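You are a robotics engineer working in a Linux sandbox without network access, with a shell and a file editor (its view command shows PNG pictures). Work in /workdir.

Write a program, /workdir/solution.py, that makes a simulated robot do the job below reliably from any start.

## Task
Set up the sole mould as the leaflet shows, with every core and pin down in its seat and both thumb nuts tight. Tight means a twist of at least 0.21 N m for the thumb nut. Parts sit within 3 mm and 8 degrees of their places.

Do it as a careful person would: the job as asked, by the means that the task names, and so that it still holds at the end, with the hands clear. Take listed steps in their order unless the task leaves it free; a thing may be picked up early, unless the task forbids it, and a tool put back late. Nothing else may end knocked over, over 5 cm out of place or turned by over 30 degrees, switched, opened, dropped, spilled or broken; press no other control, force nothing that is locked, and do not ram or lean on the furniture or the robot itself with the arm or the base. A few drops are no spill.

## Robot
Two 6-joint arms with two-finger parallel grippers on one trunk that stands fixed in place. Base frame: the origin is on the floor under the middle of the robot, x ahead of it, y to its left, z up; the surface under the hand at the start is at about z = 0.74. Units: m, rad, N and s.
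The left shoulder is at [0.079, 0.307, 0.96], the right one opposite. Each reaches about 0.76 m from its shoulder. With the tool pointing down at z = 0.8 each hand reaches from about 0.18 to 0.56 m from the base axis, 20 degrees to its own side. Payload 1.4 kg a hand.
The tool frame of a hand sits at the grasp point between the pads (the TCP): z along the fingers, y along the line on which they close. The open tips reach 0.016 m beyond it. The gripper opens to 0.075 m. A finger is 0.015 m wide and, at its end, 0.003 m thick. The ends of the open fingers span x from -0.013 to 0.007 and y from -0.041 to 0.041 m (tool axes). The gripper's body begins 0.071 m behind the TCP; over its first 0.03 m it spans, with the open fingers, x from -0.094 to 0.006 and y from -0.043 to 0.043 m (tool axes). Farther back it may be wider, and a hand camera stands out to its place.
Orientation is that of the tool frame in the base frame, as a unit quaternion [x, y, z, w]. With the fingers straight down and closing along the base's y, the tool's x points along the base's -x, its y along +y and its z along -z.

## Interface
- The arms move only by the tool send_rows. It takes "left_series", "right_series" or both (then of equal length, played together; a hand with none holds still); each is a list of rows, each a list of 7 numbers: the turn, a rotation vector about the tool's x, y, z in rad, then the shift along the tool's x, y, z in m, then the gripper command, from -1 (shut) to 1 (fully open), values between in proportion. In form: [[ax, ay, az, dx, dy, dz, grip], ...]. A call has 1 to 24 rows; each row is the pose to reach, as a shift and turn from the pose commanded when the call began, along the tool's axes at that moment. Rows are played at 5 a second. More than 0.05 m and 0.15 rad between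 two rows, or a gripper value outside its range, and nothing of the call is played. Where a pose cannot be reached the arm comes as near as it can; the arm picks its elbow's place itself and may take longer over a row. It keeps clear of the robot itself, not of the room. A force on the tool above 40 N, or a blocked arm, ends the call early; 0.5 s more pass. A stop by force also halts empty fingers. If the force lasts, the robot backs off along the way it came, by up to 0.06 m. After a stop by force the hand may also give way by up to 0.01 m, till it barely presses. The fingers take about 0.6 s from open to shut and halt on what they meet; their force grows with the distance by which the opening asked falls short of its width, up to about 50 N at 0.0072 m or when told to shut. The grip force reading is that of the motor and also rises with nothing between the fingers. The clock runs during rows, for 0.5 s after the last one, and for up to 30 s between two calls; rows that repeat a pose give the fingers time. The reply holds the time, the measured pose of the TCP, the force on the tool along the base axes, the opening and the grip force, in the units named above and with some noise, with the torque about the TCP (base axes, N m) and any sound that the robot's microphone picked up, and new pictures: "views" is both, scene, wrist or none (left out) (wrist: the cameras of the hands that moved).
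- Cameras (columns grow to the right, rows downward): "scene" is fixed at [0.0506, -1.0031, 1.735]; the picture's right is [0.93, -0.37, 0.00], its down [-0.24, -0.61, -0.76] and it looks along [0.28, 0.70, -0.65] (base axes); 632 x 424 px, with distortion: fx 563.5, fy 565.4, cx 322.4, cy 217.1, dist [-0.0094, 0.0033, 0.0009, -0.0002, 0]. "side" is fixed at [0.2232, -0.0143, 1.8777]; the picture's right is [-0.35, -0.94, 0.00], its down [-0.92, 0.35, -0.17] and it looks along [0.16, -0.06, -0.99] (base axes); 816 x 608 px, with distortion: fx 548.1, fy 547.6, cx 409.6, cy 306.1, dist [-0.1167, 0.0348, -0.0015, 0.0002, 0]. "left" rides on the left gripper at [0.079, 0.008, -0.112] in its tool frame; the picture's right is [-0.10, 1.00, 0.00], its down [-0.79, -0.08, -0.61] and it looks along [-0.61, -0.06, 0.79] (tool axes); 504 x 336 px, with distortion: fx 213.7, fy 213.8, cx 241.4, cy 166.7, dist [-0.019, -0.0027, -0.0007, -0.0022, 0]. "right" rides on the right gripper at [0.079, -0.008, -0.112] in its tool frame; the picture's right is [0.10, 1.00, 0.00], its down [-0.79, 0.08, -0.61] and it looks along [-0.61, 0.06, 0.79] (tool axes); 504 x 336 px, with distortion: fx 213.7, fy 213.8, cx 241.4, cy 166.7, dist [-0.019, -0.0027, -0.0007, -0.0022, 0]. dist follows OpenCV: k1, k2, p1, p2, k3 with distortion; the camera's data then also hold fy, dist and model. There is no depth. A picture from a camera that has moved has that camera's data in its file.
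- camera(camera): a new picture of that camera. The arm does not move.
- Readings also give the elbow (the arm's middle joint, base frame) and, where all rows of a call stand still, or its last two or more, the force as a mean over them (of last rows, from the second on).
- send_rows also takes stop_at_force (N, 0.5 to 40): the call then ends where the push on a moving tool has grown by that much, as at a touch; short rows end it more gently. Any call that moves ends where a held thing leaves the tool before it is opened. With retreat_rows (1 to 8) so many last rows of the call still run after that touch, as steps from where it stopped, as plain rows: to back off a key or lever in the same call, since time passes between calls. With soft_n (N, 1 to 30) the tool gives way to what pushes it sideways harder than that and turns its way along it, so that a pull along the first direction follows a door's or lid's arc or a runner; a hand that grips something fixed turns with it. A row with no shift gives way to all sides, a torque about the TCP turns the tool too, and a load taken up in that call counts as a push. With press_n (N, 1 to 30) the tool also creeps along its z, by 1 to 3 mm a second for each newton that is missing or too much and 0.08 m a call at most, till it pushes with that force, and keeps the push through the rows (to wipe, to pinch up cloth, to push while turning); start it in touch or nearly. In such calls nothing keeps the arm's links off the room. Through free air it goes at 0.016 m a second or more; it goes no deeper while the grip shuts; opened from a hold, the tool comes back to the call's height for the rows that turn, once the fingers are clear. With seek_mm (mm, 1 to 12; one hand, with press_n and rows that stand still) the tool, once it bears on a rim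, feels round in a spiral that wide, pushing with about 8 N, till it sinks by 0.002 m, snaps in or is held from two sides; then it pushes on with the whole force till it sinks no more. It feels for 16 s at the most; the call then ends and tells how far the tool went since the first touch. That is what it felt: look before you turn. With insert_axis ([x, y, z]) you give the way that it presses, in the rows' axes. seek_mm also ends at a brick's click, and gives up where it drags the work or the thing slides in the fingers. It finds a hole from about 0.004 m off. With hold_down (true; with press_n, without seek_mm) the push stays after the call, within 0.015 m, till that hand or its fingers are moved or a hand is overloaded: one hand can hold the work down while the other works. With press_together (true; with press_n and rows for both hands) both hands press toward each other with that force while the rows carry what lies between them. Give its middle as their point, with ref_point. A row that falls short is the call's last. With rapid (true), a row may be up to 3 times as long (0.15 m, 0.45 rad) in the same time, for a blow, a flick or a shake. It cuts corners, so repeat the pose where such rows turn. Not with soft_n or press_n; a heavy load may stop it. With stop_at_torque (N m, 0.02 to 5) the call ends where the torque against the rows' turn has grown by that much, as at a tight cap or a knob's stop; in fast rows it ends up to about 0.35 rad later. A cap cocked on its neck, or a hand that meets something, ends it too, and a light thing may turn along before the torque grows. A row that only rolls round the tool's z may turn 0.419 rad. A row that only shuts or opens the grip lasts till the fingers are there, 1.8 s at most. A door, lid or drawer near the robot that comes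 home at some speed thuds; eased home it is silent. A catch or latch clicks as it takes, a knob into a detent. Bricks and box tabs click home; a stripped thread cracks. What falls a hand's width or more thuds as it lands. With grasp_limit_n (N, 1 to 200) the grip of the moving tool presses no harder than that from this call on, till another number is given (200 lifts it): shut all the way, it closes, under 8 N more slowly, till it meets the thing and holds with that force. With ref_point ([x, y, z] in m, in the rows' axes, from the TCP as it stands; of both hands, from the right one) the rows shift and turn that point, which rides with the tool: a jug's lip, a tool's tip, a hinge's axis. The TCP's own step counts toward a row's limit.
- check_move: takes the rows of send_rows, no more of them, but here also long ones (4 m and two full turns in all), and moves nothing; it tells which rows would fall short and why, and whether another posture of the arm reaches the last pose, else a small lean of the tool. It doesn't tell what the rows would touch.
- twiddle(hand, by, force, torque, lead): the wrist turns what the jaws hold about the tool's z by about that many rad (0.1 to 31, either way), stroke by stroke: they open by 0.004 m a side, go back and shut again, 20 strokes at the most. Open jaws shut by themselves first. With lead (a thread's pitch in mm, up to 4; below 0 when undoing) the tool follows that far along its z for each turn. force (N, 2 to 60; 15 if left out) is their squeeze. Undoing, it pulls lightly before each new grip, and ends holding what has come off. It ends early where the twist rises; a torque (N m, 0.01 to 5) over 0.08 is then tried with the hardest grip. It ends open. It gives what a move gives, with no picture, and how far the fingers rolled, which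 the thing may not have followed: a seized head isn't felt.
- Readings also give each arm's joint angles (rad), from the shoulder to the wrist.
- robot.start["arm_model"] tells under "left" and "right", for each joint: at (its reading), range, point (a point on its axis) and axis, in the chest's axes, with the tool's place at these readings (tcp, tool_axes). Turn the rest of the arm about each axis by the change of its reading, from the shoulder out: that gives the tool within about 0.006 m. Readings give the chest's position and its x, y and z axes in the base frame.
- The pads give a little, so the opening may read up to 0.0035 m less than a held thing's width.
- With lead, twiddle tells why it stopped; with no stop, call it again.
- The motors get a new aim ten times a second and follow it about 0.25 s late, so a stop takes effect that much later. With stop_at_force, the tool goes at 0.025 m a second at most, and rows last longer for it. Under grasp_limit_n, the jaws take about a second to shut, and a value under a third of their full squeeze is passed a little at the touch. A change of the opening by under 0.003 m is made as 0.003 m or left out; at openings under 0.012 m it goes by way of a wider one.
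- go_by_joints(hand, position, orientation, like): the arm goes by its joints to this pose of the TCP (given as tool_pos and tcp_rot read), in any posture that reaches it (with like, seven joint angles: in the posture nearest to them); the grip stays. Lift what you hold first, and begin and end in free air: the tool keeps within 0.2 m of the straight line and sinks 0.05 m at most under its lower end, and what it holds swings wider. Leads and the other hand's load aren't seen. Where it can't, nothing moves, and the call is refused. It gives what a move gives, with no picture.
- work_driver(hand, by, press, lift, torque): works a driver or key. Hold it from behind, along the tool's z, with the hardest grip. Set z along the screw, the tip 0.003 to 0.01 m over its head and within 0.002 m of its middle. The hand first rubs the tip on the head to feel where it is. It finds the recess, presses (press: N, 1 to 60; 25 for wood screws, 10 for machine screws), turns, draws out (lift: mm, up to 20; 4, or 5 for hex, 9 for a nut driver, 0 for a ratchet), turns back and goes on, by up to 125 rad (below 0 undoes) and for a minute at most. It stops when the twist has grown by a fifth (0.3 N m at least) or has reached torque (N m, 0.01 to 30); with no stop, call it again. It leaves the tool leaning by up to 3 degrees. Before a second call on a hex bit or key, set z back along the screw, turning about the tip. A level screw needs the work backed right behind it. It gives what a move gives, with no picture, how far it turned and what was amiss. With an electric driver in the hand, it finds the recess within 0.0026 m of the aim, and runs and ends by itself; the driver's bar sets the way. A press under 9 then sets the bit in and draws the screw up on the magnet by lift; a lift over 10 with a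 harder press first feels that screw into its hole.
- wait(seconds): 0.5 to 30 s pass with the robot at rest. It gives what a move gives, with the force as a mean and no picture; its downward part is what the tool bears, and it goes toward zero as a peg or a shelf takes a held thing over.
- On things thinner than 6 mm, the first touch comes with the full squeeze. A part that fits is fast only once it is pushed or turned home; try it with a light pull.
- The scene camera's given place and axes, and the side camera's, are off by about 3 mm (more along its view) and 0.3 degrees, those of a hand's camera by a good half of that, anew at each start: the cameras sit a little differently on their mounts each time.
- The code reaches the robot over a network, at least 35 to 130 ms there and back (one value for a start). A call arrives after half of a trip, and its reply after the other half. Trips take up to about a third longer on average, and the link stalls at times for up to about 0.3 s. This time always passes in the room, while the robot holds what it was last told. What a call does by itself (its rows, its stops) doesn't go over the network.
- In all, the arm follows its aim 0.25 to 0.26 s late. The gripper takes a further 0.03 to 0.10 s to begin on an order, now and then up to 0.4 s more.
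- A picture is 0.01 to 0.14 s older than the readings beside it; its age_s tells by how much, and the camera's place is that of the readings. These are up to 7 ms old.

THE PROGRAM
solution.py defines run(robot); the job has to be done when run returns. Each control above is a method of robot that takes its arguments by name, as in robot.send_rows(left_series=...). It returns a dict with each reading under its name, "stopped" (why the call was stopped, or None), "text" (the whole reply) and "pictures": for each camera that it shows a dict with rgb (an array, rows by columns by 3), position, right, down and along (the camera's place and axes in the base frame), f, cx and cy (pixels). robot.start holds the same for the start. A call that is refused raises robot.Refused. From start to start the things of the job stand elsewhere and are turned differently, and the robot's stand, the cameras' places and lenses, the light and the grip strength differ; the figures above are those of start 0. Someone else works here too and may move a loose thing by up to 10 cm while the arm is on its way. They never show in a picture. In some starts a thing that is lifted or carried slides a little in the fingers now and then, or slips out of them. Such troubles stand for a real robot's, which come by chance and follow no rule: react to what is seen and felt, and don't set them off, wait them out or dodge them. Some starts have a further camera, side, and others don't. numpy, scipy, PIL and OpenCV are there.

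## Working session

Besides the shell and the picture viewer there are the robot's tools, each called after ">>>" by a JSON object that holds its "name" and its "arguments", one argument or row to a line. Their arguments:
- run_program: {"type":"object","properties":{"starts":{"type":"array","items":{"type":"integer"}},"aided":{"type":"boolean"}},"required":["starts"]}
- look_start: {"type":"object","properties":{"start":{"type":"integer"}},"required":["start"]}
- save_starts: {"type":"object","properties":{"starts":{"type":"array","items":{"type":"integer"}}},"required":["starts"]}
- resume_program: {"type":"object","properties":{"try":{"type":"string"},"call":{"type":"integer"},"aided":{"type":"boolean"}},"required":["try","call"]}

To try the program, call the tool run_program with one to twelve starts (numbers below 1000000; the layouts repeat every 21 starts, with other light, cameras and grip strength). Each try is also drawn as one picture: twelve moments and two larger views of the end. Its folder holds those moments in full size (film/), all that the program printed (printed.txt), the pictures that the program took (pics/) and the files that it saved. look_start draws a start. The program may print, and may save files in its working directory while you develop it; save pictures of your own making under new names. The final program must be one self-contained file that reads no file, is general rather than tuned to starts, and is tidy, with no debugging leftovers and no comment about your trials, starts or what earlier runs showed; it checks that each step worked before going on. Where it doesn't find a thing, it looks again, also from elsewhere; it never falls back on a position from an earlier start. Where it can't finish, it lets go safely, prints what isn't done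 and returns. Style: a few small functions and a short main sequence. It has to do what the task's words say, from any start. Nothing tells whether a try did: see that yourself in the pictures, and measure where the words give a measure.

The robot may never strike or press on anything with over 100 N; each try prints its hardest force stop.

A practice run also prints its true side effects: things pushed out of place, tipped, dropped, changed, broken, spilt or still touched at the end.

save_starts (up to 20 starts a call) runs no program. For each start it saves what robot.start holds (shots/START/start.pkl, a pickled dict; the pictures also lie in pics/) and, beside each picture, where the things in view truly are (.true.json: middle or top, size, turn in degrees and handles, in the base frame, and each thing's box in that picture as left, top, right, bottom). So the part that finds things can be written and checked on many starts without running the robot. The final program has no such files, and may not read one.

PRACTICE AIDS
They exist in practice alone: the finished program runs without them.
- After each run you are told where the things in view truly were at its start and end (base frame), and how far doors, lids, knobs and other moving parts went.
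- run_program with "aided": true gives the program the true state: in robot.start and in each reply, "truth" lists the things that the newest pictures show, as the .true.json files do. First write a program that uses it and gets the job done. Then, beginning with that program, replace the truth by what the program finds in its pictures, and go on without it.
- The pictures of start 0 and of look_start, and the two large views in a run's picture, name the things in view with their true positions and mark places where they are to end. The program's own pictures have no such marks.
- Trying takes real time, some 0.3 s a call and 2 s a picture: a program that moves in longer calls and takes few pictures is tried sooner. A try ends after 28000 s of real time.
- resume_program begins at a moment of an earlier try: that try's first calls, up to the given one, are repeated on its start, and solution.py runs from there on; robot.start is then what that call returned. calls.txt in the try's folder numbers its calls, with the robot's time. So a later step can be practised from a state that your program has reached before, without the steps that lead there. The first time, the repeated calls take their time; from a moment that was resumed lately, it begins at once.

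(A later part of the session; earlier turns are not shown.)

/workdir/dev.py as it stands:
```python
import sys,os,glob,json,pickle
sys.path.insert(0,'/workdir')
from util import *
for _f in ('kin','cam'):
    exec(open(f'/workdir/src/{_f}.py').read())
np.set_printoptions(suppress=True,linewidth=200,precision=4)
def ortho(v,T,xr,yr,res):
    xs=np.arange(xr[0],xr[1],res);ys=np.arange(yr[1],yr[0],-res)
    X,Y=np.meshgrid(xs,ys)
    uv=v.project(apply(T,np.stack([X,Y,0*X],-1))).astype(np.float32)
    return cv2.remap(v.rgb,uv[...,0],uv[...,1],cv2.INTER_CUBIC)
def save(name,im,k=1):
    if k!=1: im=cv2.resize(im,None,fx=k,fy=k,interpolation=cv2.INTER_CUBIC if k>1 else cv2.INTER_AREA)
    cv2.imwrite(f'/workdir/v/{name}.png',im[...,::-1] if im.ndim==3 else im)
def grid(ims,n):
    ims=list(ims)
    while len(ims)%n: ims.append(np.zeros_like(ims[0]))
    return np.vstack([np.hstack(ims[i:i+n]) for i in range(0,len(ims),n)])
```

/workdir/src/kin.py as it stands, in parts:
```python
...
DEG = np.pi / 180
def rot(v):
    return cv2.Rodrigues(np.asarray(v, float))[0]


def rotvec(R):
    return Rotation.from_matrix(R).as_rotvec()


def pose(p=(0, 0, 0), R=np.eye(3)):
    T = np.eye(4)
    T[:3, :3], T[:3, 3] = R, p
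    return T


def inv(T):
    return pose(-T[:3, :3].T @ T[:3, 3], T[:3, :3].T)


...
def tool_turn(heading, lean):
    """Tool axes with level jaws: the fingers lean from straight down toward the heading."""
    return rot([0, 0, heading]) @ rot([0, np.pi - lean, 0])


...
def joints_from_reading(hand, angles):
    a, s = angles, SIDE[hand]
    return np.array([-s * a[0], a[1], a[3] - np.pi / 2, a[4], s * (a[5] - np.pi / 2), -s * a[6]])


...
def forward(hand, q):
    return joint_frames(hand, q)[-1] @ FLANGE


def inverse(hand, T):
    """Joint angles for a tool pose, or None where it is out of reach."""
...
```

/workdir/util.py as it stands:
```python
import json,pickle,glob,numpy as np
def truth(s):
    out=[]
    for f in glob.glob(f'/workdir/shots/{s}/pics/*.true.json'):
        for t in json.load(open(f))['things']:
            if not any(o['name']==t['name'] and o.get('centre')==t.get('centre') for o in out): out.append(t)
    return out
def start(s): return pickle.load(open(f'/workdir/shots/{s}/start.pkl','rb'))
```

View /workdir/v/a.png

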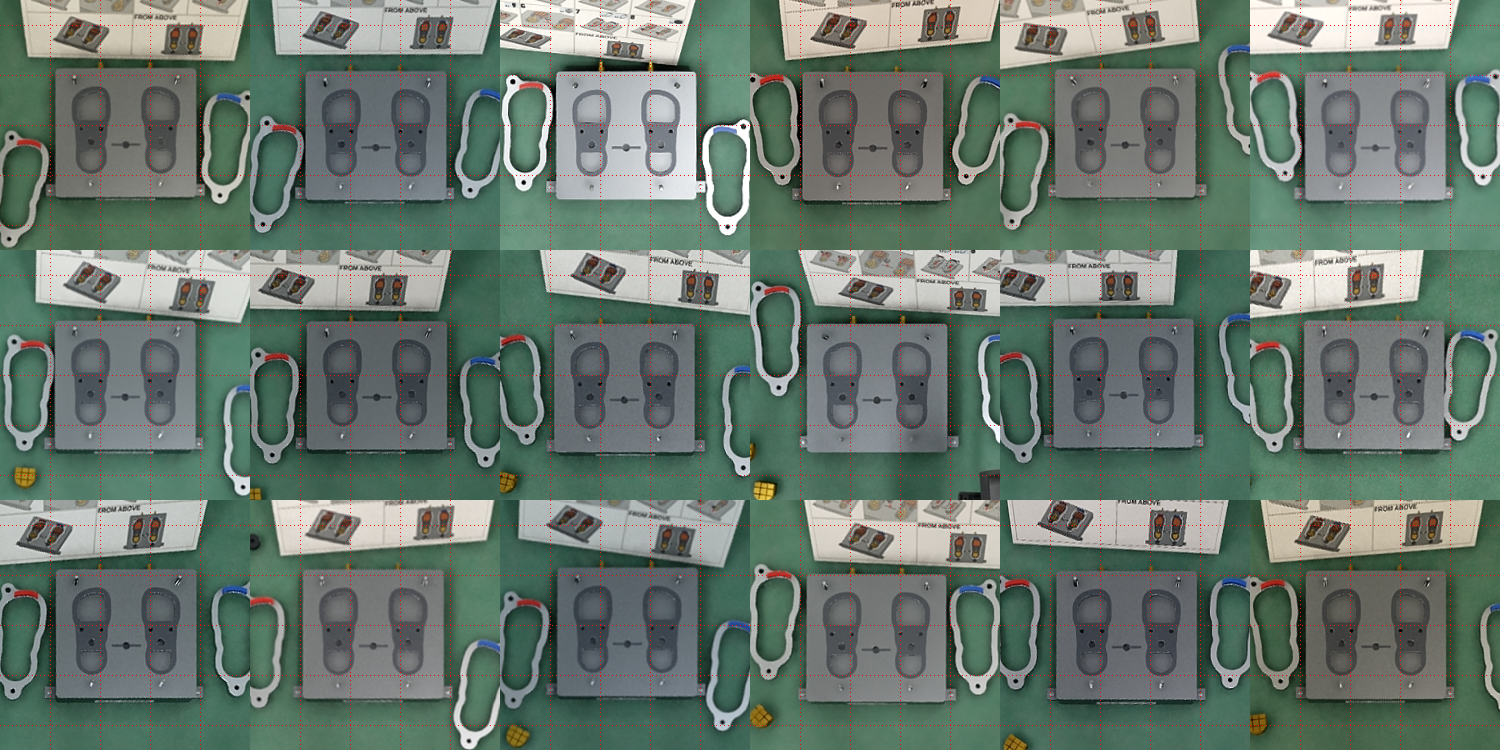

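```bash
cd /workdir; cat > src/log.py <<'E'


import pickle


class Logged:
    def __init__(self, robot):
        self._r = robot
        self.start = robot.start
        self.Refused = robot.Refused
        self._f = open("log.pkl", "wb")
        self.count = 0
        self.note("start", {}, robot.start)

    def note(self, name, args, reply=None):
        pickle.dump((name, args, reply, self.count), self._f)
        self._f.flush()

    def __getattr__(self, name):
        fn = getattr(self._r, name)

        def call(**args):
            reply = fn(**args)
            self.count += 1
            self.note(name, args, reply)
            return reply
        return call
E
cat >> dev.py <<'E'
def load(run):
    f=open(glob.glob(f'/workdir/runs/{run}*/log.pkl')[0],'rb');L=[]
    while True:
        try: L.append(pickle.load(f))
        except Exception: return L
E
cat > exp/base.py <<'E'


class A:
    def __init__(s, robot, hand):
        s.r, s.h, s.grip = robot, hand, 1.0
        s.cmd = None

    def jump(s, T):
        s.cmd = T
        s.r.note("cmd", dict(hand=s.h, T=T))
        return s.r.go_by_joints(hand=s.h, position=T[:3, 3].tolist(), orientation=Rotation.from_matrix(T[:3, :3]).as_quat().tolist())

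    def play(s, Ts, **kw):
        rows = []
        for T in Ts:
            D = inv(s.cmd) @ T
            rows.append([*rotvec(D[:3, :3]), *D[:3, 3], s.grip])
        s.cmd = Ts[-1]
        s.r.note("cmd", dict(hand=s.h, T=s.cmd))
        return s.r.send_rows(**{s.h + "_series": np.array(rows).tolist()}, **kw)

    def line(s, T, step=0.03, hold=0, **kw):
        w = rotvec(T[:3, :3] @ s.cmd[:3, :3].T)
        d = T[:3, 3] - s.cmd[:3, 3]
        n = int(max(np.linalg.norm(w) / 0.13, np.linalg.norm(d) / step)) + 1
        Ts = [pose(s.cmd[:3, 3] + d * k / n, rot(w * k / n) @ s.cmd[:3, :3]) for k in range(1, n + 1)] + [T] * hold
        for i in range(0, len(Ts), 24):
            r = s.play(Ts[i:i + 24], **kw)
            if r["stopped"]:
                print("STOP", r["text"])
                break
        return r

    def shot(s, tag=""):
        s.r.note("shot", dict(hand=s.h, tag=tag))
        return s.r.camera(camera=s.h)


def P(x, y, z, heading, lean):
    return pose([x, y, z], tool_turn(heading * DEG, lean * DEG))
E
cat > exp/e1.py <<'E'


def run(robot):
    robot = Logged(robot)
    L, R = A(robot, "left"), A(robot, "right")
    t0 = time.time()
    print(L.jump(P(0.35, 0.35, 0.92, 0, 0))["text"])
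    print(R.jump(P(0.35, -0.35, 0.92, 0, 0))["text"])
    r = L.line(P(0.40, 0.30, 0.85, 0, 0)); print(r["text"], r.keys())
    r = L.shot(); print(r["text"], r.keys())
    print(time.time() - t0)
    # joint steps
    for arm, T0 in ((L, P(0.55, 0.1, 0.88, -20, 30)),):
        arm.line(T0, hold=3)
        q0 = inverse(arm.h, T0)
        for j in range(6):
            for a in (0.005, 0.01, 0.02, 0.03, 0.04, 0.035, 0.03, 0.02, 0.01, 0, -0.01, -0.02, 0):
                q = q0.copy(); q[j] += a
                arm.play([forward(arm.h, q)] * 2)
        for k in range(3):
            r = robot.wait(seconds=2)
        print(r["text"])
    print(time.time() - t0)
    for p in [(0.55, 0.02, 0.9, -20, 25), (0.6, 0.0, 0.92, -25, 45), (0.62, 0.02, 0.83, 0, 44), (0.53, 0.02, 0.82, 0, 20), (0.53, -0.1, 0.83, -20, 38),
              (0.5, 0.02, 0.88, 80, 0), (0.5, 0.03, 0.83, 85, -15), (0.47, 0.02, 0.83, -30, 8), (0.45, 0.0, 0.95, -30, 15), (0.66, 0.08, 0.95, -15, 58),
              (0.57, 0.31, 0.80, 0, 10), (0.57, 0.39, 0.80, 90, 0), (0.46, 0.3, 0.79, 0, -10), (0.42, 0.3, 0.80, 90, -20), (0.66, 0.23, 0.79, 0, 32), (0.5, 0.17, 0.84, 90, -20), (0.5, 0.17, 0.83, 0, -5)]:
        if inverse("left", P(*p)) is None:
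            print("no", p); continue
        L.line(P(*p), hold=2); L.shot()
    L.line(P(0.33, 0.3, 0.88, 0, 0))
    for g in (1, 0.3, -0.4, -1):
        L.grip = g
        L.play([L.cmd] * 4); L.shot("fingers")
    for p in [(0.55, -0.12, 0.9, 20, 25), (0.62, -0.1, 0.92, 20, 45), (0.64, -0.12, 0.83, 0, 35), (0.53, -0.12, 0.82, 0, 8), (0.59, 0.02, 0.83, 30, 38),
              (0.56, -0.12, 0.88, -85, 0), (0.58, -0.12, 0.83, -95, -20), (0.56, -0.05, 0.82, 25, 22), (0.47, -0.12, 0.83, 0, -3), (0.69, -0.13, 0.93, 10, 55), (0.68, -0.15, 0.85, 10, 42),
              (0.56, -0.25, 0.84, -90, -15), (0.56, -0.25, 0.84, 0, 6), (0.5, -0.41, 0.81, 0, -5), (0.55, -0.43, 0.81, -25, 30), (0.58, -0.44, 0.81, 90, 0), (0.56, -0.43, 0.82, -120, -20)]:
        if inverse("right", P(*p)) is None:
            print("no", p); continue
        R.line(P(*p), hold=2); R.shot()
    R.line(P(0.33, -0.3, 0.88, 0, 0))
    for g in (1, 0.3, -0.4, -1):
        R.grip = g
        R.play([R.cmd] * 4); R.shot("fingers")
    # the hands look at each other
    R.grip = -0.4
    R.line(P(0.42, -0.08, 0.88, 0, 20)); L.grip = 1
    L.line(P(0.37, 0.1, 0.9, -90, 40), hold=2); L.shot("other")
    robot.camera(camera="side"); robot.camera(camera="scene")
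    print(time.time() - t0)
E
cat src/kin.py src/cam.py src/log.py exp/base.py exp/e1.py > solution.py
```

```text
(no output)
```

>>> {"name": "run_program", "arguments": {
  "starts": [0],
  "aided": true
}}

```text
start 0: the program ran to its end; ended at 211 s after 173 calls; force stops 0; side effects: none; picture: runs/004_start0/film.png
truly, at the start (base frame, m): heel core middle [0.394, 0.298, 0.75], turned -113.0 degrees; left toe core middle [0.573, 0.394, 0.749], turned -110.0 degrees; size stamp middle [0.51, -0.391, 0.761], turned -115.0 degrees; strap pin middle [0.55, -0.409, 0.761], turned -115.0 degrees; strap pin middle [0.533, -0.445, 0.761], turned -115.0 degrees; left mould ring middle [0.469, 0.168, 0.749], turned -100.0 degrees; heel core middle [0.461, 0.294, 0.75], turned -86.0 degrees; right toe core middle [0.563, 0.312, 0.749], turned -101.0 degrees; size stamp middle [0.493, -0.427, 0.761], turned -115.0 degrees; strap pin middle [0.586, -0.426, 0.761], turned -115.0 degrees; strap pin middle [0.569, -0.462, 0.761], turned -115.0 degrees; right mould ring middle [0.558, -0.253, 0.749], turned -97.0 degrees; sprue bush middle [0.616, -0.462, 0.76], turned -115.0 degrees; thumb nut middle [0.66, 0.232, 0.747], turned -95.0 degrees; thumb nut middle [0.783, 0.235, 0.747], turned -55.0 degrees; pin rack middle [0.558, -0.435, 0.75], turned -115.0 degrees
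truly, at the end (base frame, m): heel core middle [0.394, 0.298, 0.75], turned -113.0 degrees; left toe core middle [0.573, 0.394, 0.749], turned -110.0 degrees; size stamp middle [0.51, -0.391, 0.761], turned -115.0 degrees; strap pin middle [0.55, -0.409, 0.761], turned -115.0 degrees; strap pin middle [0.533, -0.445, 0.761], turned -115.0 degrees; left mould ring middle [0.469, 0.168, 0.749], turned -100.0 degrees; heel core middle [0.46, 0.294, 0.75], turned -89.0 degrees; right toe core middle [0.563, 0.311, 0.749], turned -100.0 degrees; size stamp middle [0.493, -0.427, 0.761], turned -115.0 degrees; strap pin middle [0.586, -0.426, 0.761], turned -115.0 degrees; strap pin middle [0.569, -0.462, 0.761], turned -115.0 degrees; right mould ring middle [0.558, -0.253, 0.749], turned -97.0 degrees; sprue bush middle [0.616, -0.462, 0.76], turned -115.0 degrees; thumb nut middle [0.66, 0.232, 0.747], turned -95.0 degrees; thumb nut middle [0.783, 0.235, 0.747], turned -55.0 degrees; leaflet middle [0.834, -0.064, 0.873], turned -91.0 degrees
 [0.0, 0.0, 1.0]] dict_keys(['stopped', 'text', 'time_s', 'left_tool_pos', 'left_tcp_rot', 'left_ft_force', 'left_moment', 'left_grip_width', 'left_grasp_force', 'left_joint angles', 'left_elbow', 'right_tool_pos', 'right_tcp_rot', 'right_ft_force', 'right_moment', 'right_grip_width', 'right_grasp_force', 'right_joint angles', 'right_elbow', "left joints allow a turn about the tool's z of", 'chest position', 'chest axes', 'truth', 'pictures'])
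taken dict_keys(['stopped', 'text', 'taken', 'truth', 'pictures'])
2.513258218765259
time_s: 95.2
left_tool_pos: [0.5476, 0.1008, 0.876]
left_tcp_rot: [0.167, 0.953, -0.043, 0.248]
left_ft_force: [1.6, -1.0, 0.3]
left_mean force: [0.99, -0.53, 0.2]
left_moment: [0.01, -0.01, 0.01]
left_grip_width: 0.075
left_grasp_force: 0.0
left_joint angles: [0.393, 0.749, 0.0, 1.246, 0.637, 1.595, 0.038]
left_elbow: [0.2451, 0.224, 1.1531]
right_tool_pos: [0.3467, -0.3503, 0.9217]
right_tcp_rot: [-0.005, 1.0, 0.0, -0.004]
right_ft_force: [-0.3, -0.3, 0.6]
right_mean force: [-0.81, 0.02, 0.16]
right_moment: [0.01, 0.06, 0.08]
right_grip_width: 0.075
right_grasp_force: 0.0
right_joint angles: [-0.148, 0.265, 0.0, 1.758, 1.126, 1.573, -0.159]
right_elbow: [0.148, -0.3132, 1.2151]
chest position: [-0.0001, 0.0003, 0.9598]
chest axes: [[1.0, 0.0, 0.0], [0.0, 1.0, 0.0], [0.0, 0.0, 1.0]]
57.15515184402466
no (0.56, -0.12, 0.88, -85, 0)
no (0.58, -0.44, 0.81, 90, 0)
STOP time_s: 210.6
left_tool_pos: [0.3528, 0.1751, 0.8874]
left_tcp_rot: [0.445, 0.868, -0.162, 0.149]
left_ft_force: [-0.1, -0.2, -0.1]
left_moment: [-0.05, -0.05, -0.04]
left_grip_width: 0.075
left_grasp_force: 0.1
left_joint angles: [0.286, 0.148, 0.0, 2.044, 0.702, 1.197, -0.613]
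left_elbow: [0.1171, 0.2831, 1.2211]
left hand out of reach, approached as far as the arm can: row 11 (row 11: the arm would meet the other arm; short by 0.015 m and 0.122 rad)
right_tool_pos: [0.3813, 0.0185, 0.8476]
right_tcp_rot: [0.161, 0.978, -0.088, 0.104]
right_ft_force: [0.8, 1.3, -0.4]
right_moment: [0.03, 0.01, 0.0]
right_grip_width: 0.0221
right_grasp_force: 0.1
right_joint angles: [0.796, 0.904, 0.0, 1.031, 1.232, 1.843, 1.124]
right_elbow: [0.2189, -0.1369, 1.1231]
left joints allow a turn about the tool's z of: [1.396, -2.793]
chest position: [-0.0001, 0.0003, 0.9598]
chest axes: [[1.0, 0.0, 0.0], [0.0, 1.0, 0.0], [0.0, 0.0, 1.0]]
stops so far: 1
stopped in row 11 (left hand): the arm was blocked (arm near the other arm); the commanded pose is now the measured one
137.52805542945862
```

```bash
cd /workdir; ls runs runs/*
```

```text
runs:
003_start2
004_start0

runs/003_start2:
pics

runs/004_start0:
calls.txt
film
film.png
log.pkl
pics
printed.txt
solution.py
```

```bash
cd /workdir; head -70 runs/004_start0/printed.txt | cut -c1-250; head -8 runs/004_start0/calls.txt | cut -c1-200; python3 - <<'E'
from dev import *
L=load('004')
cmd={}
ims=[]
for n,a,r,c in L:
    if n=='cmd': cmd=a
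    if n in('send_rows','go_by_joints','wait'):
        h=cmd['hand'];qc=inverse(h,cmd['T']);q=joints_from_reading(h,r[h+'_joint angles'])
        if qc is not None: print(c,h[0],r['time_s'],np.round(qc,3),np.round((q-qc)*1000).astype(int),np.round((r[h+'_tool_pos']-cmd['T'][:3,3])*1000,1),r[h+'_ft_force'])
    if n=='camera' and a['camera'] in SIDE: ims.append(r['pictures'][a['camera']]['rgb'])
print(len(ims))
save('a',grid(ims[:12],3));save('b',grid(ims[12:27],3));save('c',grid(ims[27:],3))
E
```

```text
time_s: 1.0
left_tool_pos: [0.3464, 0.3504, 0.9267]
left_tcp_rot: [0.017, 1.0, -0.002, -0.003]
left_ft_force: [0.3, -0.3, 0.8]
left_moment: [-0.01, 0.04, -0.06]
left_grip_width: 0.075
left_grasp_force: 0.1
left_joint angles: [-0.148, 0.26, 0.0, 1.744, 1.143, 1.567, -0.183]
left_elbow: [0.147, 0.313, 1.2149]
right_tool_pos: [0.2194, -0.5068, 0.974]
right_tcp_rot: [0.007, 1.0, -0.001, -0.011]
right_ft_force: [-0.3, 0.9, 0.3]
right_moment: [-0.02, -0.07, -0.02]
right_grip_width: 0.075
right_grasp_force: 0.0
right_joint angles: [-0.785, 0.084, 0.0, 1.766, 1.307, 1.587, -0.771]
right_elbow: [0.0901, -0.3299, 1.2228]
chest position: [-0.0001, 0.0003, 0.9598]
chest axes: [[1.0, 0.0, 0.0], [0.0, 1.0, 0.0], [0.0, 0.0, 1.0]]
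time_s: 2.2
left_tool_pos: [0.3497, 0.3498, 0.9255]
left_tcp_rot: [0.007, 1.0, -0.001, 0.004]
left_ft_force: [-0.2, -0.4, 2.6]
left_moment: [0.0, 0.04, -0.02]
left_grip_width: 0.075
left_grasp_force: 0.0
left_joint angles: [-0.148, 0.26, 0.0, 1.745, 1.129, 1.569, -0.162]
left_elbow: [0.147, 0.313, 1.2149]
right_tool_pos: [0.3397, -0.3503, 0.9211]
right_tcp_rot: [-0.024, 1.0, 0.0, -0.014]
right_ft_force: [-3.9, 0.8, -0.9]
right_moment: [-0.02, 0.07, 0.02]
right_grip_width: 0.075
right_grasp_force: 0.2
right_joint angles: [-0.148, 0.258, 0.0, 1.772, 1.138, 1.574, -0.195]
right_elbow: [0.1469, -0.313, 1.215]
chest position: [-0.0001, 0.0003, 0.9598]
chest axes: [[1.0, 0.0001, 0.0], [-0.0001, 1.0, 0.0], [0.0, 0.0, 1.0]]
time_s: 3.6
left_tool_pos: [0.3895, 0.3006, 0.8536]
left_tcp_rot: [0.007, 1.0, -0.003, -0.011]
left_ft_force: [-4.2, 0.4, 0.1]
left_moment: [0.02, 0.09, -0.06]
left_grip_width: 0.075
left_grasp_force: 0.0
left_joint angles: [-0.002, 0.503, 0.0, 1.712, 0.951, 1.566, -0.016]
left_elbow: [0.207, 0.2999, 1.1912]
right_tool_pos: [0.3414, -0.349, 0.9208]
right_tcp_rot: [-0.009, 1.0, 0.0, -0.011]
right_ft_force: [-3.3, 0.3, -1.1]
right_moment: [0.04, 0.12, 0.07]
right_grip_width: 0.075
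right_grasp_force: 0.0
right_joint angles: [-0.147, 0.258, 0.0, 1.772, 1.131, 1.574, -0.162]
right_elbow: [0.1469, -0.313, 1.215]
left joints allow a turn about the tool's z of: [2.094, -2.094]
chest position: [-0.0001, 0.0003, 0.9598]
chest axes: [[1.0, 0.0, 0.0], [0.0, 1.0, 0.0], [0.0, 0.0, 1.0]] dict_keys(['stopped', 'text', 'time_s', 'left_tool_pos', 'left_tcp_rot', 'left_ft_force', 'left_moment', 'left_grip_width', 'left_grasp_force', 'left_joint angles', 'left_elbow', 'right_
taken dict_keys(['stopped', 'text', 'taken', 'truth', 'pictures'])
2.513258218765259
time_s: 95.2
left_tool_pos: [0.5476, 0.1008, 0.876]
left_tcp_rot: [0.167, 0.953, -0.043, 0.248]
left_ft_force: [1.6, -1.0, 0.3]
left_mean force: [0.99, -0.53, 0.2]
left_moment: [0.01, -0.01, 0.01]
left_grip_width: 0.075
left_grasp_force: 0.0
left_joint angles: [0.393, 0.749, 0.0, 1.246, 0.637, 1.595, 0.038]
left_elbow: [0.2451, 0.224, 1.1531]
1 1.0 s go_by_joints
2 2.2 s go_by_joints
3 3.6 s send_rows
4 3.7 s camera
5 6.8 s send_rows
6 7.8 s send_rows
7 8.8 s send_rows
8 9.8 s send_rows
1 l 1.0 [ 0.149  0.273  0.182  1.115 -0.     0.149] [ -1 -13  -9  28  -4  34] [-3.6  0.4  6.7] [0.3, -0.3, 0.8]
2 r 2.2 [-0.149  0.273  0.182  1.115  0.    -0.149] [  1 -15  19  23  -3 -46] [-10.3  -0.3   1.1] [-3.9, 0.8, -0.9]
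3 l 3.6 [ 0.     0.523  0.119  0.93   0.    -0.   ] [  2 -20  23  21  -5  16] [-10.5   0.6   3.6] [-4.2, 0.4, 0.1]
5 l 6.8 [-0.391  0.745 -0.329  0.632  0.021 -0.036] [  4 -35  25  16 -18  -9] [-8.   1.1  7.9] [-4.6, 1.8, 0.3]
6 l 7.8 [-0.386  0.745 -0.329  0.632  0.021 -0.036] [  0 -35  23  14 -18  -8] [-7.6 -0.2  8. ] [-4.1, 2.1, 0.0]
7 l 8.8 [-0.381  0.745 -0.329  0.632  0.021 -0.036] [ -3 -29  18  14 -18  -8] [-7.2 -1.8  7.3] [-6.9, 2.1, -0.7]
8 l 9.8 [-0.371  0.745 -0.329  0.632  0.021 -0.036] [ -8 -28  16  14 -16  -8] [-7.7 -3.8  7.3] [-5.9, 2.2, -1.2]
9 l 10.9 [-0.361  0.745 -0.329  0.632  0.021 -0.036] [ -7 -28  16  14 -16  -6] [-7.5 -3.9  7.3] [-6.7, 2.4, 0.0]
10 l 11.9 [-0.351  0.745 -0.329  0.632  0.021 -0.036] [ -7 -28  16  14 -16  -6] [-7.2 -4.   7.4] [-6.4, 2.5, -0.9]
11 l 12.9 [-0.356  0.745 -0.329  0.632  0.021 -0.036] [ -2 -28  16  14 -14  -6] [-6.2 -1.7  7.4] [-6.2, 2.4, -0.8]
12 l 13.9 [-0.361  0.745 -0.329  0.632  0.021 -0.036] [  0 -28  16  14 -12  -6] [-6.  -0.8  7.4] [-5.0, 2.1, -0.5]
13 l 15.0 [-0.371  0.745 -0.329  0.632  0.021 -0.036] [  6 -24  13  14 -11  -6] [-3.9  3.4  6.5] [-6.5, 2.5, 0.0]
14 l 16.0 [-0.381  0.745 -0.329  0.632  0.021 -0.036] [  7 -24  13  14 -12  -6] [-3.8  3.4  6.5] [-6.0, 1.7, 0.1]
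15 l 17.0 [-0.391  0.745 -0.329  0.632  0.021 -0.036] [  4 -24  11  14 -11  -8] [-4.2  1.5  6.7] [-5.9, 3.5, -0.3]
16 l 18.1 [-0.401  0.745 -0.329  0.632  0.021 -0.036] [  8 -22  11  14 -11  -8] [-3.1  3.6  7. ] [-4.0, 2.8, -0.2]
17 l 19.1 [-0.411  0.745 -0.329  0.632  0.021 -0.036] [  4 -22   9  14 -11  -8] [-3.6  2.1  7.1] [-4.4, 1.9, -0.5]
18 l 20.1 [-0.391  0.745 -0.329  0.632  0.021 -0.036] [ -7 -22   9  12 -11  -6] [-5.9 -3.6  7. ] [-3.1, 1.2, -0.3]
19 l 21.2 [-0.391  0.75  -0.329  0.632  0.021 -0.036] [ -5 -27   9  12 -11  -6] [-5.3 -3.4  9.4] [-4.2, 0.2, 1.0]
20 l 22.2 [-0.391  0.755 -0.329  0.632  0.021 -0.036] [ -5 -29   9  12 -11  -8] [-4.7 -3.6 10.4] [-5.1, 0.7, -0.5]
21 l 23.2 [-0.391  0.765 -0.329  0.632  0.021 -0.036] [ -5 -27   9  10 -11  -8] [-4.9 -3.3  8.9] [-5.1, 2.3, -0.2]
22 l 24.4 [-0.391  0.775 -0.329  0.632  0.021 -0.036] [ -5 -33   9   7 -11  -8] [-3.4 -4.1 12.6] [-2.9, 2.4, 1.8]
23 l 25.5 [-0.391  0.785 -0.329  0.632  0.021 -0.036] [ -5 -29   9   7 -11  -6] [-3.7 -3.8 11. ] [-3.9, 1.7, 0.5]
24 l 26.5 [-0.391  0.78  -0.329  0.632  0.021 -0.036] [ -5 -24   9   7 -11  -6] [-4.1 -3.5  8.5] [-3.7, 1.5, -0.1]
25 l 27.5 [-0.391  0.775 -0.329  0.632  0.021 -0.036] [ -5 -19   9   7 -11  -8] [-4.4 -3.2  6.1] [-3.9, 0.4, 0.1]
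26 l 28.5 [-0.391  0.765 -0.329  0.632  0.021 -0.036] [ -5 -11   9   9 -11  -6] [-4.8 -2.8  1.4] [-2.5, 0.5, 0.0]
27 l 29.6 [-0.391  0.755 -0.329  0.632  0.021 -0.036] [ -5  -1   8   9 -11  -8] [-5.4 -2.4 -3.4] [-0.7, 0.6, -0.4]
28 l 30.6 [-0.391  0.745 -0.329  0.632  0.021 -0.036] [ -3   9   8   9 -11  -6] [-6.2 -2.1 -8. ] [-1.3, 0.9, -0.5]
29 l 31.6 [-0.391  0.735 -0.329  0.632  0.021 -0.036] [ -3  19   8   9 -11  -6] [ -6.8  -1.8 -12.7] [-1.3, 0.6, -0.8]
30 l 32.6 [-0.391  0.725 -0.329  0.632  0.021 -0.036] [ -3  27   8   9 -11  -6] [ -7.1  -1.5 -17.2] [1.6, -1.4, -1.2]
31 l 33.7 [-0.391  0.745 -0.329  0.632  0.021 -0.036] [ -3   9   8   9 -11  -6] [-5.6 -2.1 -7.5] [0.4, -0.3, 0.2]
32 l 34.7 [-0.391  0.745 -0.324  0.632  0.021 -0.036] [ -3   9   3   9 -11  -6] [-4.3 -2.4 -5.7] [-1.4, 0.2, -0.5]
33 l 35.8 [-0.391  0.745 -0.319  0.632  0.021 -0.036] [ -3   9  -4   9 -11  -6] [-3.  -3.  -3.9] [3.1, -1.8, 1.0]
34 l 36.8 [-0.391  0.745 -0.309  0.632  0.021 -0.036] [ -3   9 -12   9 -11  -6] [-0.5 -3.8 -0.8] [2.8, -1.7, 0.6]
35 l 37.8 [-0.391  0.745 -0.299  0.632  0.021 -0.036] [ -3   9 -10   9 -11  -6] [-1.4 -3.7 -2.2] [2.5, -1.8, 0.7]
36 l 38.8 [-0.391  0.745 -0.289  0.632  0.021 -0.036] [ -3   9 -11   9 -11  -6] [-1.2 -3.6 -1.8] [3.1, -1.7, 0.5]
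37 l 39.9 [-0.391  0.745 -0.294  0.632  0.021 -0.036] [ -3   9  -5   9 -11  -6] [-2.5 -2.8 -3.5] [0.0, -0.6, 0.2]
38 l 40.9 [-0.391  0.745 -0.299  0.632  0.021 -0.036] [ -3   9  -1   9 -11  -6] [-3.8 -2.4 -4.9] [0.5, -0.7, 0.2]
39 l 41.9 [-0.391  0.745 -0.309  0.632  0.021 -0.036] [ -3   9   9   9 -11  -6] [-6.3 -1.1 -8. ] [-1.7, 0.5, -0.6]
40 l 42.9 [-0.391  0.745 -0.319  0.632  0.021 -0.036] [ -2   7  19   7 -11  -6] [ -8.7   0.  -11. ] [-1.7, 1.0, -2.0]
41 l 44.0 [-0.391  0.745 -0.329  0.632  0.021 -0.036] [ -3   7  22   7 -11  -6] [ -9.3   0.3 -11.9] [-2.6, 0.9, -0.6]
42 l 45.0 [-0.391  0.745 -0.339  0.632  0.021 -0.036] [ -3   7  12   7 -11  -6] [-6.7 -0.6 -8.9] [-1.4, 0.8, -1.9]
43 l 46.0 [-0.391  0.745 -0.349  0.632  0.021 -0.036] [ -2   7  17   7 -11  -6] [ -7.7  -0.4 -10.5] [-3.5, 1.7, -0.8]
44 l 47.0 [-0.391  0.745 -0.329  0.632  0.021 -0.036] [ -2   7   1   5 -11  -6] [-3.1 -2.1 -4.7] [4.4, -2.1, 0.6]
45 l 48.1 [-0.391  0.745 -0.329  0.637  0.021 -0.036] [ -2   7   1   0 -11  -6] [-2.  -2.4 -4.4] [-0.1, -0.5, 0.3]
46 l 49.1 [-0.391  0.745 -0.329  0.642  0.021 -0.036] [ -2   7   1  -5 -11  -6] [-1.  -2.9 -3.9] [3.2, 0.0, -0.6]
47 l 50.1 [-0.391  0.745 -0.329  0.652  0.021 -0.036] [ -2   7   2 -15 -11  -6] [ 1.  -3.7 -3.3] [1.2, -0.5, -0.1]
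48 l 51.1 [-0.391  0.745 -0.329  0.662  0.021 -0.036] [ -2   7   2 -16 -11  -6] [ 1.5 -3.7 -3.2] [-0.2, -0.9, -0.5]
49 l 52.2 [-0.391  0.745 -0.329  0.672  0.021 -0.036] [ -2   7   1 -21 -11  -6] [ 2.2 -4.3 -2.7] [0.9, -0.2, -1.1]
50 l 53.2 [-0.391  0.745 -0.329  0.667  0.021 -0.036] [ -2   7   1 -13 -11  -6] [ 0.8 -3.5 -3.5] [-0.5, -0.5, -1.4]
51 l 54.2 [-0.391  0.745 -0.329  0.662  0.021 -0.036] [ -2   7   1  -9 -11  -6] [-0.2 -2.9 -3.8] [-0.1, -0.8, -0.6]
52 l 55.2 [-0.391  0.745 -0.329  0.652  0.021 -0.036] [ -2   7   1   1 -11  -6] [-2.2 -2.1 -4.5] [0.2, -1.0, 0.3]
53 l 56.3 [-0.391  0.745 -0.329  0.642  0.021 -0.036] [ -2   7   1  11 -11  -6] [-4.3 -1.2 -5.3] [-0.9, 0.0, -0.1]
54 l 57.3 [-0.391  0.745 -0.329  0.632  0.021 -0.036] [ -2   7   1  21 -11  -6] [-6.2 -0.3 -6. ] [-0.8, -0.3, -0.3]
55 l 58.3 [-0.391  0.745 -0.329  0.622  0.021 -0.036] [ -2   7   1  29 -11  -6] [-7.9  0.6 -6.4] [-1.2, -0.2, -0.1]
56 l 59.4 [-0.391  0.745 -0.329  0.612  0.021 -0.036] [ -2   7   1  27 -11  -6] [-7.2  0.5 -6.3] [-0.3, 0.1, -1.0]
57 l 60.4 [-0.391  0.745 -0.329  0.632  0.021 -0.036] [ -2   7   1   7 -11  -6] [-3.  -1.2 -4.5] [0.9, -1.8, -0.1]
58 l 61.4 [-0.391  0.745 -0.329  0.632  0.026 -0.036] [ -2   7   1   7 -14  -6] [-3.4 -2.3 -4.4] [3.5, -1.2, 0.5]
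59 l 62.5 [-0.391  0.745 -0.329  0.632  0.031 -0.036] [ -2   5   1   7 -17  -6] [-3.4 -2.2 -4.4] [1.7, -1.2, 0.2]
60 l 63.5 [-0.391  0.745 -0.329  0.632  0.041 -0.036] [ -2   5   1   7 -17  -6] [-3.6 -2.5 -4.4] [2.3, -1.2, -0.1]
61 l 64.5 [-0.391  0.745 -0.329  0.632  0.051 -0.036] [ -2   5   1   7 -18  -6] [-3.8 -2.6 -4.4] [2.6, -1.3, 0.5]
62 l 65.5 [-0.391  0.745 -0.329  0.632  0.061 -0.036] [ -2   5   1   7 -18  -6] [-3.5 -2.5 -4.5] [1.1, -1.3, 0.2]
63 l 66.6 [-0.391  0.745 -0.329  0.632  0.056 -0.036] [ -2   5   1   7 -11  -6] [-3.3 -2.  -4.4] [0.5, 0.3, -0.5]
64 l 67.6 [-0.391  0.745 -0.329  0.632  0.051 -0.036] [-2  5  1  7 -6 -6] [-2.8 -0.8 -4.3] [0.2, -0.5, 0.4]
65 l 68.6 [-0.391  0.745 -0.329  0.632  0.041 -0.036] [-2  5  1  7  2 -6] [-2.2  0.6 -4.2] [2.5, -1.7, 0.5]
66 l 69.7 [-0.391  0.745 -0.329  0.632  0.031 -0.036] [-2  5  2  7 11 -6] [-1.7  1.9 -4.2] [3.3, -2.9, 0.7]
67 l 70.7 [-0.391  0.745 -0.329  0.632  0.021 -0.036] [-2  5  2  7 17 -6] [-1.4  2.8 -4.3] [0.4, -0.1, -0.6]
68 l 71.8 [-0.391  0.745 -0.329  0.632  0.011 -0.036] [-2  5  2  7 18 -6] [-1.5  2.9 -4.1] [2.9, -0.7, 0.1]
69 l 72.9 [-0.391  0.745 -0.329  0.632  0.001 -0.036] [-2  5  2  7 21 -4] [-1.4  3.1 -4. ] [2.7, -1.8, 0.4]
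70 l 73.9 [-0.391  0.745 -0.329  0.632  0.021 -0.036] [-2  5  2  7  3 -6] [-2.5  0.6 -4.2] [3.2, -1.5, 0.7]
71 l 74.9 [-0.391  0.745 -0.329  0.632  0.021 -0.031] [ 0  5  2  5  1 -9] [-2.5  0.7 -4.3] [2.4, -0.4, 0.2]
72 l 76.0 [-0.391  0.745 -0.329  0.632  0.021 -0.026] [  0   5   2   5   1 -14] [-2.6  0.5 -4.2] [2.1, -1.0, 0.1]
73 l 77.0 [-0.391  0.745 -0.329  0.632  0.021 -0.016] [ -2   5   2   5   3 -17] [-2.6  0.2 -4.2] [0.5, -1.4, -0.3]
74 l 78.0 [-0.391  0.745 -0.329  0.632  0.021 -0.006] [ -2   5   2   5   3 -17] [-2.8  0.2 -4.2] [2.2, -2.0, 0.6]
75 l 79.1 [-0.391  0.745 -0.329  0.632  0.021  0.004] [ -2   5   2   5   3 -18] [-2.8  0.1 -4.1] [3.7, -1.0, 0.2]
76 l 80.1 [-0.391  0.745 -0.329  0.632  0.021 -0.001] [ -2   5   2   5   3 -13] [-2.8  0.4 -4.2] [3.1, -1.6, 1.1]
77 l 81.1 [-0.391  0.745 -0.329  0.632  0.021 -0.006] [ 0  5  4  5  1 -8] [-2.8  0.8 -4.2] [1.5, -0.6, 0.2]
78 l 82.2 [-0.391  0.745 -0.329  0.632  0.021 -0.016] [-2  5  4  5  3  0] [-2.7  0.8 -4.2] [2.0, -0.8, 0.4]
79 l 83.2 [-0.391  0.745 -0.329  0.632  0.021 -0.026] [ 0  5  4  5  3 10] [-2.5  1.5 -4.2] [1.0, 0.0, -0.8]
80 l 84.2 [-0.391  0.745 -0.329  0.632  0.021 -0.036] [-2  5  4  5  3 12] [-2.4  1.3 -4.2] [0.1, -0.3, -0.1]
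81 l 85.2 [-0.391  0.745 -0.329  0.632  0.021 -0.046] [-2  5  4  5  3 15] [-2.4  1.  -4.2] [1.9, -0.3, -0.4]
82 l 86.3 [-0.391  0.745 -0.329  0.632  0.021 -0.056] [ 0  4  4  5  1 16] [-2.1  1.7 -4.1] [1.4, -0.6, 0.9]
83 l 87.3 [-0.391  0.745 -0.329  0.632  0.021 -0.036] [-2  4  4  5  3 -2] [-2.4  0.7 -4.1] [1.4, -0.8, 0.6]
84 l 89.9 [-0.391  0.745 -0.329  0.632  0.021 -0.036] [-2  4  4  5  3 -2] [-2.4  0.7 -4.1] [1.2, -0.2, 0.8]
85 l 92.5 [-0.391  0.745 -0.329  0.632  0.021 -0.036] [-2  4  4  5  3 -2] [-2.4  0.7 -4. ] [0.3, -1.5, -0.1]
86 l 95.2 [-0.391  0.745 -0.329  0.632  0.021 -0.036] [-2  4  4  5  3 -2] [-2.4  0.8 -4. ] [1.6, -1.0, 0.3]
87 l 96.8 [-0.529  1.147 -1.181  1.174  0.076 -0.163] [  2 -49  71 -43 -19  13] [ 0.1 -2.1  8.1] [-6.8, 2.9, -2.8]
89 l 98.5 [-0.519  0.902 -0.651  0.536  0.058 -0.058] [ -5  27 -26  28  -1 -14] [ -3.2  -2.9 -10. ] [6.5, -4.2, 0.9]
91 l 100.5 [-0.532  1.107 -0.704  0.473  0.36  -0.4  ] [  3 -25  34  -5 -16  20] [-3.9  1.5  2.5] [-6.7, 4.7, -0.1]
93 l 102.5 [-0.552  1.139 -0.866  0.997  0.18  -0.525] [  6 -32  26 -23  15  14] [ 6.1  3.9 10.9] [-7.9, 4.2, -0.5]
95 l 104.6 [-0.748  1.139 -0.81   0.618  0.241 -0.32 ] [  1 -22  23  -2 -18 -12] [-3.1 -0.7  5.1] [1.8, -1.0, 0.8]
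97 l 108.7 [-0.486  1.128 -1.077  1.519  0.    -1.883] [ -1  36 -25 -49  16  17] [ 12.   -4.4 -11.7] [6.0, -2.4, -1.2]
99 l 110.5 [-0.392  0.943 -0.455  1.002 -0.25  -1.885] [-4 34 -6 19 18 11] [ -6.9   3.6 -16.8] [6.3, -2.5, -0.3]
101 l 114.8 [-0.596  1.093 -0.824  1.163  0.01  -0.072] [  4  40 -16  22 -19 -15] [ -6.5   2.8 -14.4] [4.8, -2.1, -0.7]
103 l 117.0 [-0.656  0.933 -1.     1.378  0.034 -0.128] [  7  23  31 -22 -18   9] [ -0.2   0.7 -18.7] [0.9, 0.0, -1.9]
105 l 119.9 [-0.372  0.797 -0.439  0.203  0.093 -0.058] [ -3 -13  -3  17 -13 -15] [-3.4 -4.1  6.7] [2.0, -0.9, 1.6]
107 l 123.1 [ 0.019  1.147 -0.81   1.06  -0.003  0.019] [ -5 -32  35 -25  13 -16] [ 1.5 -1.6  6.5] [-8.0, -0.1, -0.2]
109 l 126.8 [ 0.257  1.315 -1.129  1.385  0.    -1.314] [ -6   6 -28   4  12  14] [3.5 0.3 3.8] [0.9, 0.3, 0.2]
111 l 130.6 [ 0.     1.023 -0.466  1.189  0.    -0.   ] [  3  45 -21  21  -5 -16] [ -6.5  -0.2 -12.5] [7.5, -0.1, -1.8]
113 l 134.3 [ 0.266  0.655  0.244  0.767 -0.336 -1.288] [ -4  33 -16  20  16  14] [-4.8  0.  -8.6] [4.0, 1.0, -1.6]
115 l 138.3 [-0.127  1.195 -0.796  0.618  0.067 -0.108] [  5 -36  34  12 -11 -14] [-5.9  0.6  8.5] [-8.8, 1.6, 0.8]
117 l 142.2 [-0.072  0.776 -0.157  0.926 -0.348 -1.647] [-10  30  -7  11  20  13] [ -5.8  -1.1 -13.5] [6.0, -1.1, -1.9]
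119 l 146.0 [-0.255  1.242 -1.082  1.495 -0.022 -0.254] [  5 -20   5 -36 -15 -13] [ 9.7 -2.9  5.8] [-8.2, 1.8, 0.0]
121 l 148.3 [ 0.     0.233  0.4    0.938  0.    -0.   ] [ -2  20  -9  24 -14 -16] [-4.3 -3.7 -2.4] [3.0, -1.3, 0.1]
122 l 149.8 [ 0.     0.233  0.4    0.938  0.    -0.   ] [ -2  20  -8  10 -14  -5] [-1.4 -3.2 -3.2] [3.4, -1.0, -0.3]
124 l 151.9 [ 0.     0.233  0.4    0.938  0.    -0.   ] [ -2  20  -8  10 -16  -5] [-1.5 -3.2 -3.2] [4.2, -1.1, -0.3]
126 l 153.7 [ 0.     0.233  0.4    0.938  0.    -0.   ] [ -2  20  -6   8 -12  -5] [-1.5 -3.1 -3.5] [5.1, -0.5, 0.9]
128 l 155.4 [ 0.     0.233  0.4    0.938  0.    -0.   ] [  0  20  -6   8 -14  -5] [-1.6 -2.8 -3.5] [3.4, 0.1, 1.1]
130 r 158.8 [ 0.352  0.794 -0.519  0.86  -0.001  0.003] [ -5 -38  39  11   6  -8] [-8.7 -5.4  5.8] [-7.4, -3.6, -2.1]
132 r 160.6 [ 0.342  0.777 -0.429  0.437  0.005 -0.005] [  0 -18 -11  24   0   0] [-1.4  0.1 11.5] [2.2, 0.9, 1.9]
134 r 162.5 [ 0.333  1.128 -0.81   0.667 -0.189  0.276] [  7 -32  38 -32  21 -16] [-0.3  7.5  8.7] [-8.4, -3.3, 0.2]
136 r 164.4 [ 0.352  1.146 -0.888  1.181 -0.048  0.349] [ -5 -17 -11 -12 -18 -19] [ 9.6 -3.5 10.7] [-6.0, -2.3, -0.4]
138 r 166.8 [ 0.546  1.104 -0.735  0.539 -0.014  0.017] [ -5  29  -7  25 -20  16] [ -3.7  -8.9 -17.1] [7.0, 4.1, -1.0]
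140 r 171.6 [ 0.159  1.145 -0.808  1.146  0.338  1.832] [  7  37 -21  15 -20 -13] [ -4.1   0.1 -15.6] [8.8, 1.1, -1.2]
142 r 173.3 [ 0.465  1.123 -0.824  0.888 -0.011  0.026] [-245  179 -401  411  249 1342] [ 26.9 -49.   28. ] [-4.1, -1.6, 1.4]
144 r 175.5 [ 0.371  1.049 -0.715  1.285  0.019  0.371] [-106  -98  242 -189  597 1414] [27.  74.6 38.5] [8.8, 0.7, -0.4]
146 r 178.4 [ 0.282  0.919 -0.615  0.309 -0.088  0.062] [-184 -167  379  716 -256 1374] [-186.2 -141.6  -91.7] [7.1, 2.8, -0.2]
148 r 180.2 [ 0.246  1.126 -0.824  0.537 -0.048  0.053] [-127 -376  792  294 -114 1396] [-201.6  -83.3  -58.9] [3.2, -0.1, -0.3]
150 r 182.2 [-0.071  1.07  -0.736  1.256  0.261  1.497] [ 190 -433  889 -401 -161  540] [-115.4   51.9  -36.2] [5.4, -0.3, -2.5]
152 r 185.9 [ 0.095  1.303 -1.278  1.441 -0.01   0.094] [ 162 -469  995 -336 -114  540] [-114.6   56.1  -18.4] [-7.2, -3.0, 0.3]
154 r 188.3 [-0.217  1.186 -0.893  1.363 -0.019 -0.216] [ 144 -598 1148 -361 -108  530] [-172.8   82.6    6.2] [5.6, 0.3, -1.0]
156 r 190.6 [-0.242  0.752 -0.05   0.353 -0.097  0.169] [ 202 -447  684   61 -358  461] [-183.5   68.     2.5] [4.6, -0.2, -1.4]
158 r 194.8 [-0.445  1.064 -0.612  1.091  0.348  1.654] [  66 -774 1243 -470 -240  386] [-183.3   65.4   -0.1] [4.7, -0.7, -1.0]
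160 r 198.9 [0.    0.233 0.4   0.938 0.    0.   ] [574 -97 130 156   5 963] [-108.9  148.3    6.2] [-2.6, -2.0, -1.3]
161 r 200.3 [0.    0.233 0.4   0.938 0.    0.   ] [574 -97 129 163   2 953] [-110.   146.6    6.7] [-2.8, -2.4, -0.6]
163 r 202.1 [0.    0.233 0.4   0.938 0.    0.   ] [576 -97 127 163   0 953] [-109.6  146.8    6.8] [-2.7, -2.0, -1.5]
165 r 203.9 [0.    0.233 0.4   0.938 0.    0.   ] [576 -95 125 165   0 948] [-109.3  146.8    7.3] [-3.0, -2.4, -0.8]
167 r 205.6 [0.    0.233 0.4   0.938 0.    0.   ] [576 -95 123 165   0 948] [-109.   147.1    7.8] [-1.5, -1.6, -0.9]
169 r 208.0 [ 0.568  0.493  0.031  0.75  -0.185  0.541] [ 228  411 -567  465  -75  578] [-38.  102.7 -33.5] [-3.9, -5.4, -1.0]
170 l 210.6 [-0.388  0.219  0.392  0.652 -0.637  1.08 ] [ 102  -71   81   50  263 -467] [-17.2  75.1 -12.6] [-0.1, -0.2, -0.1]
42
```

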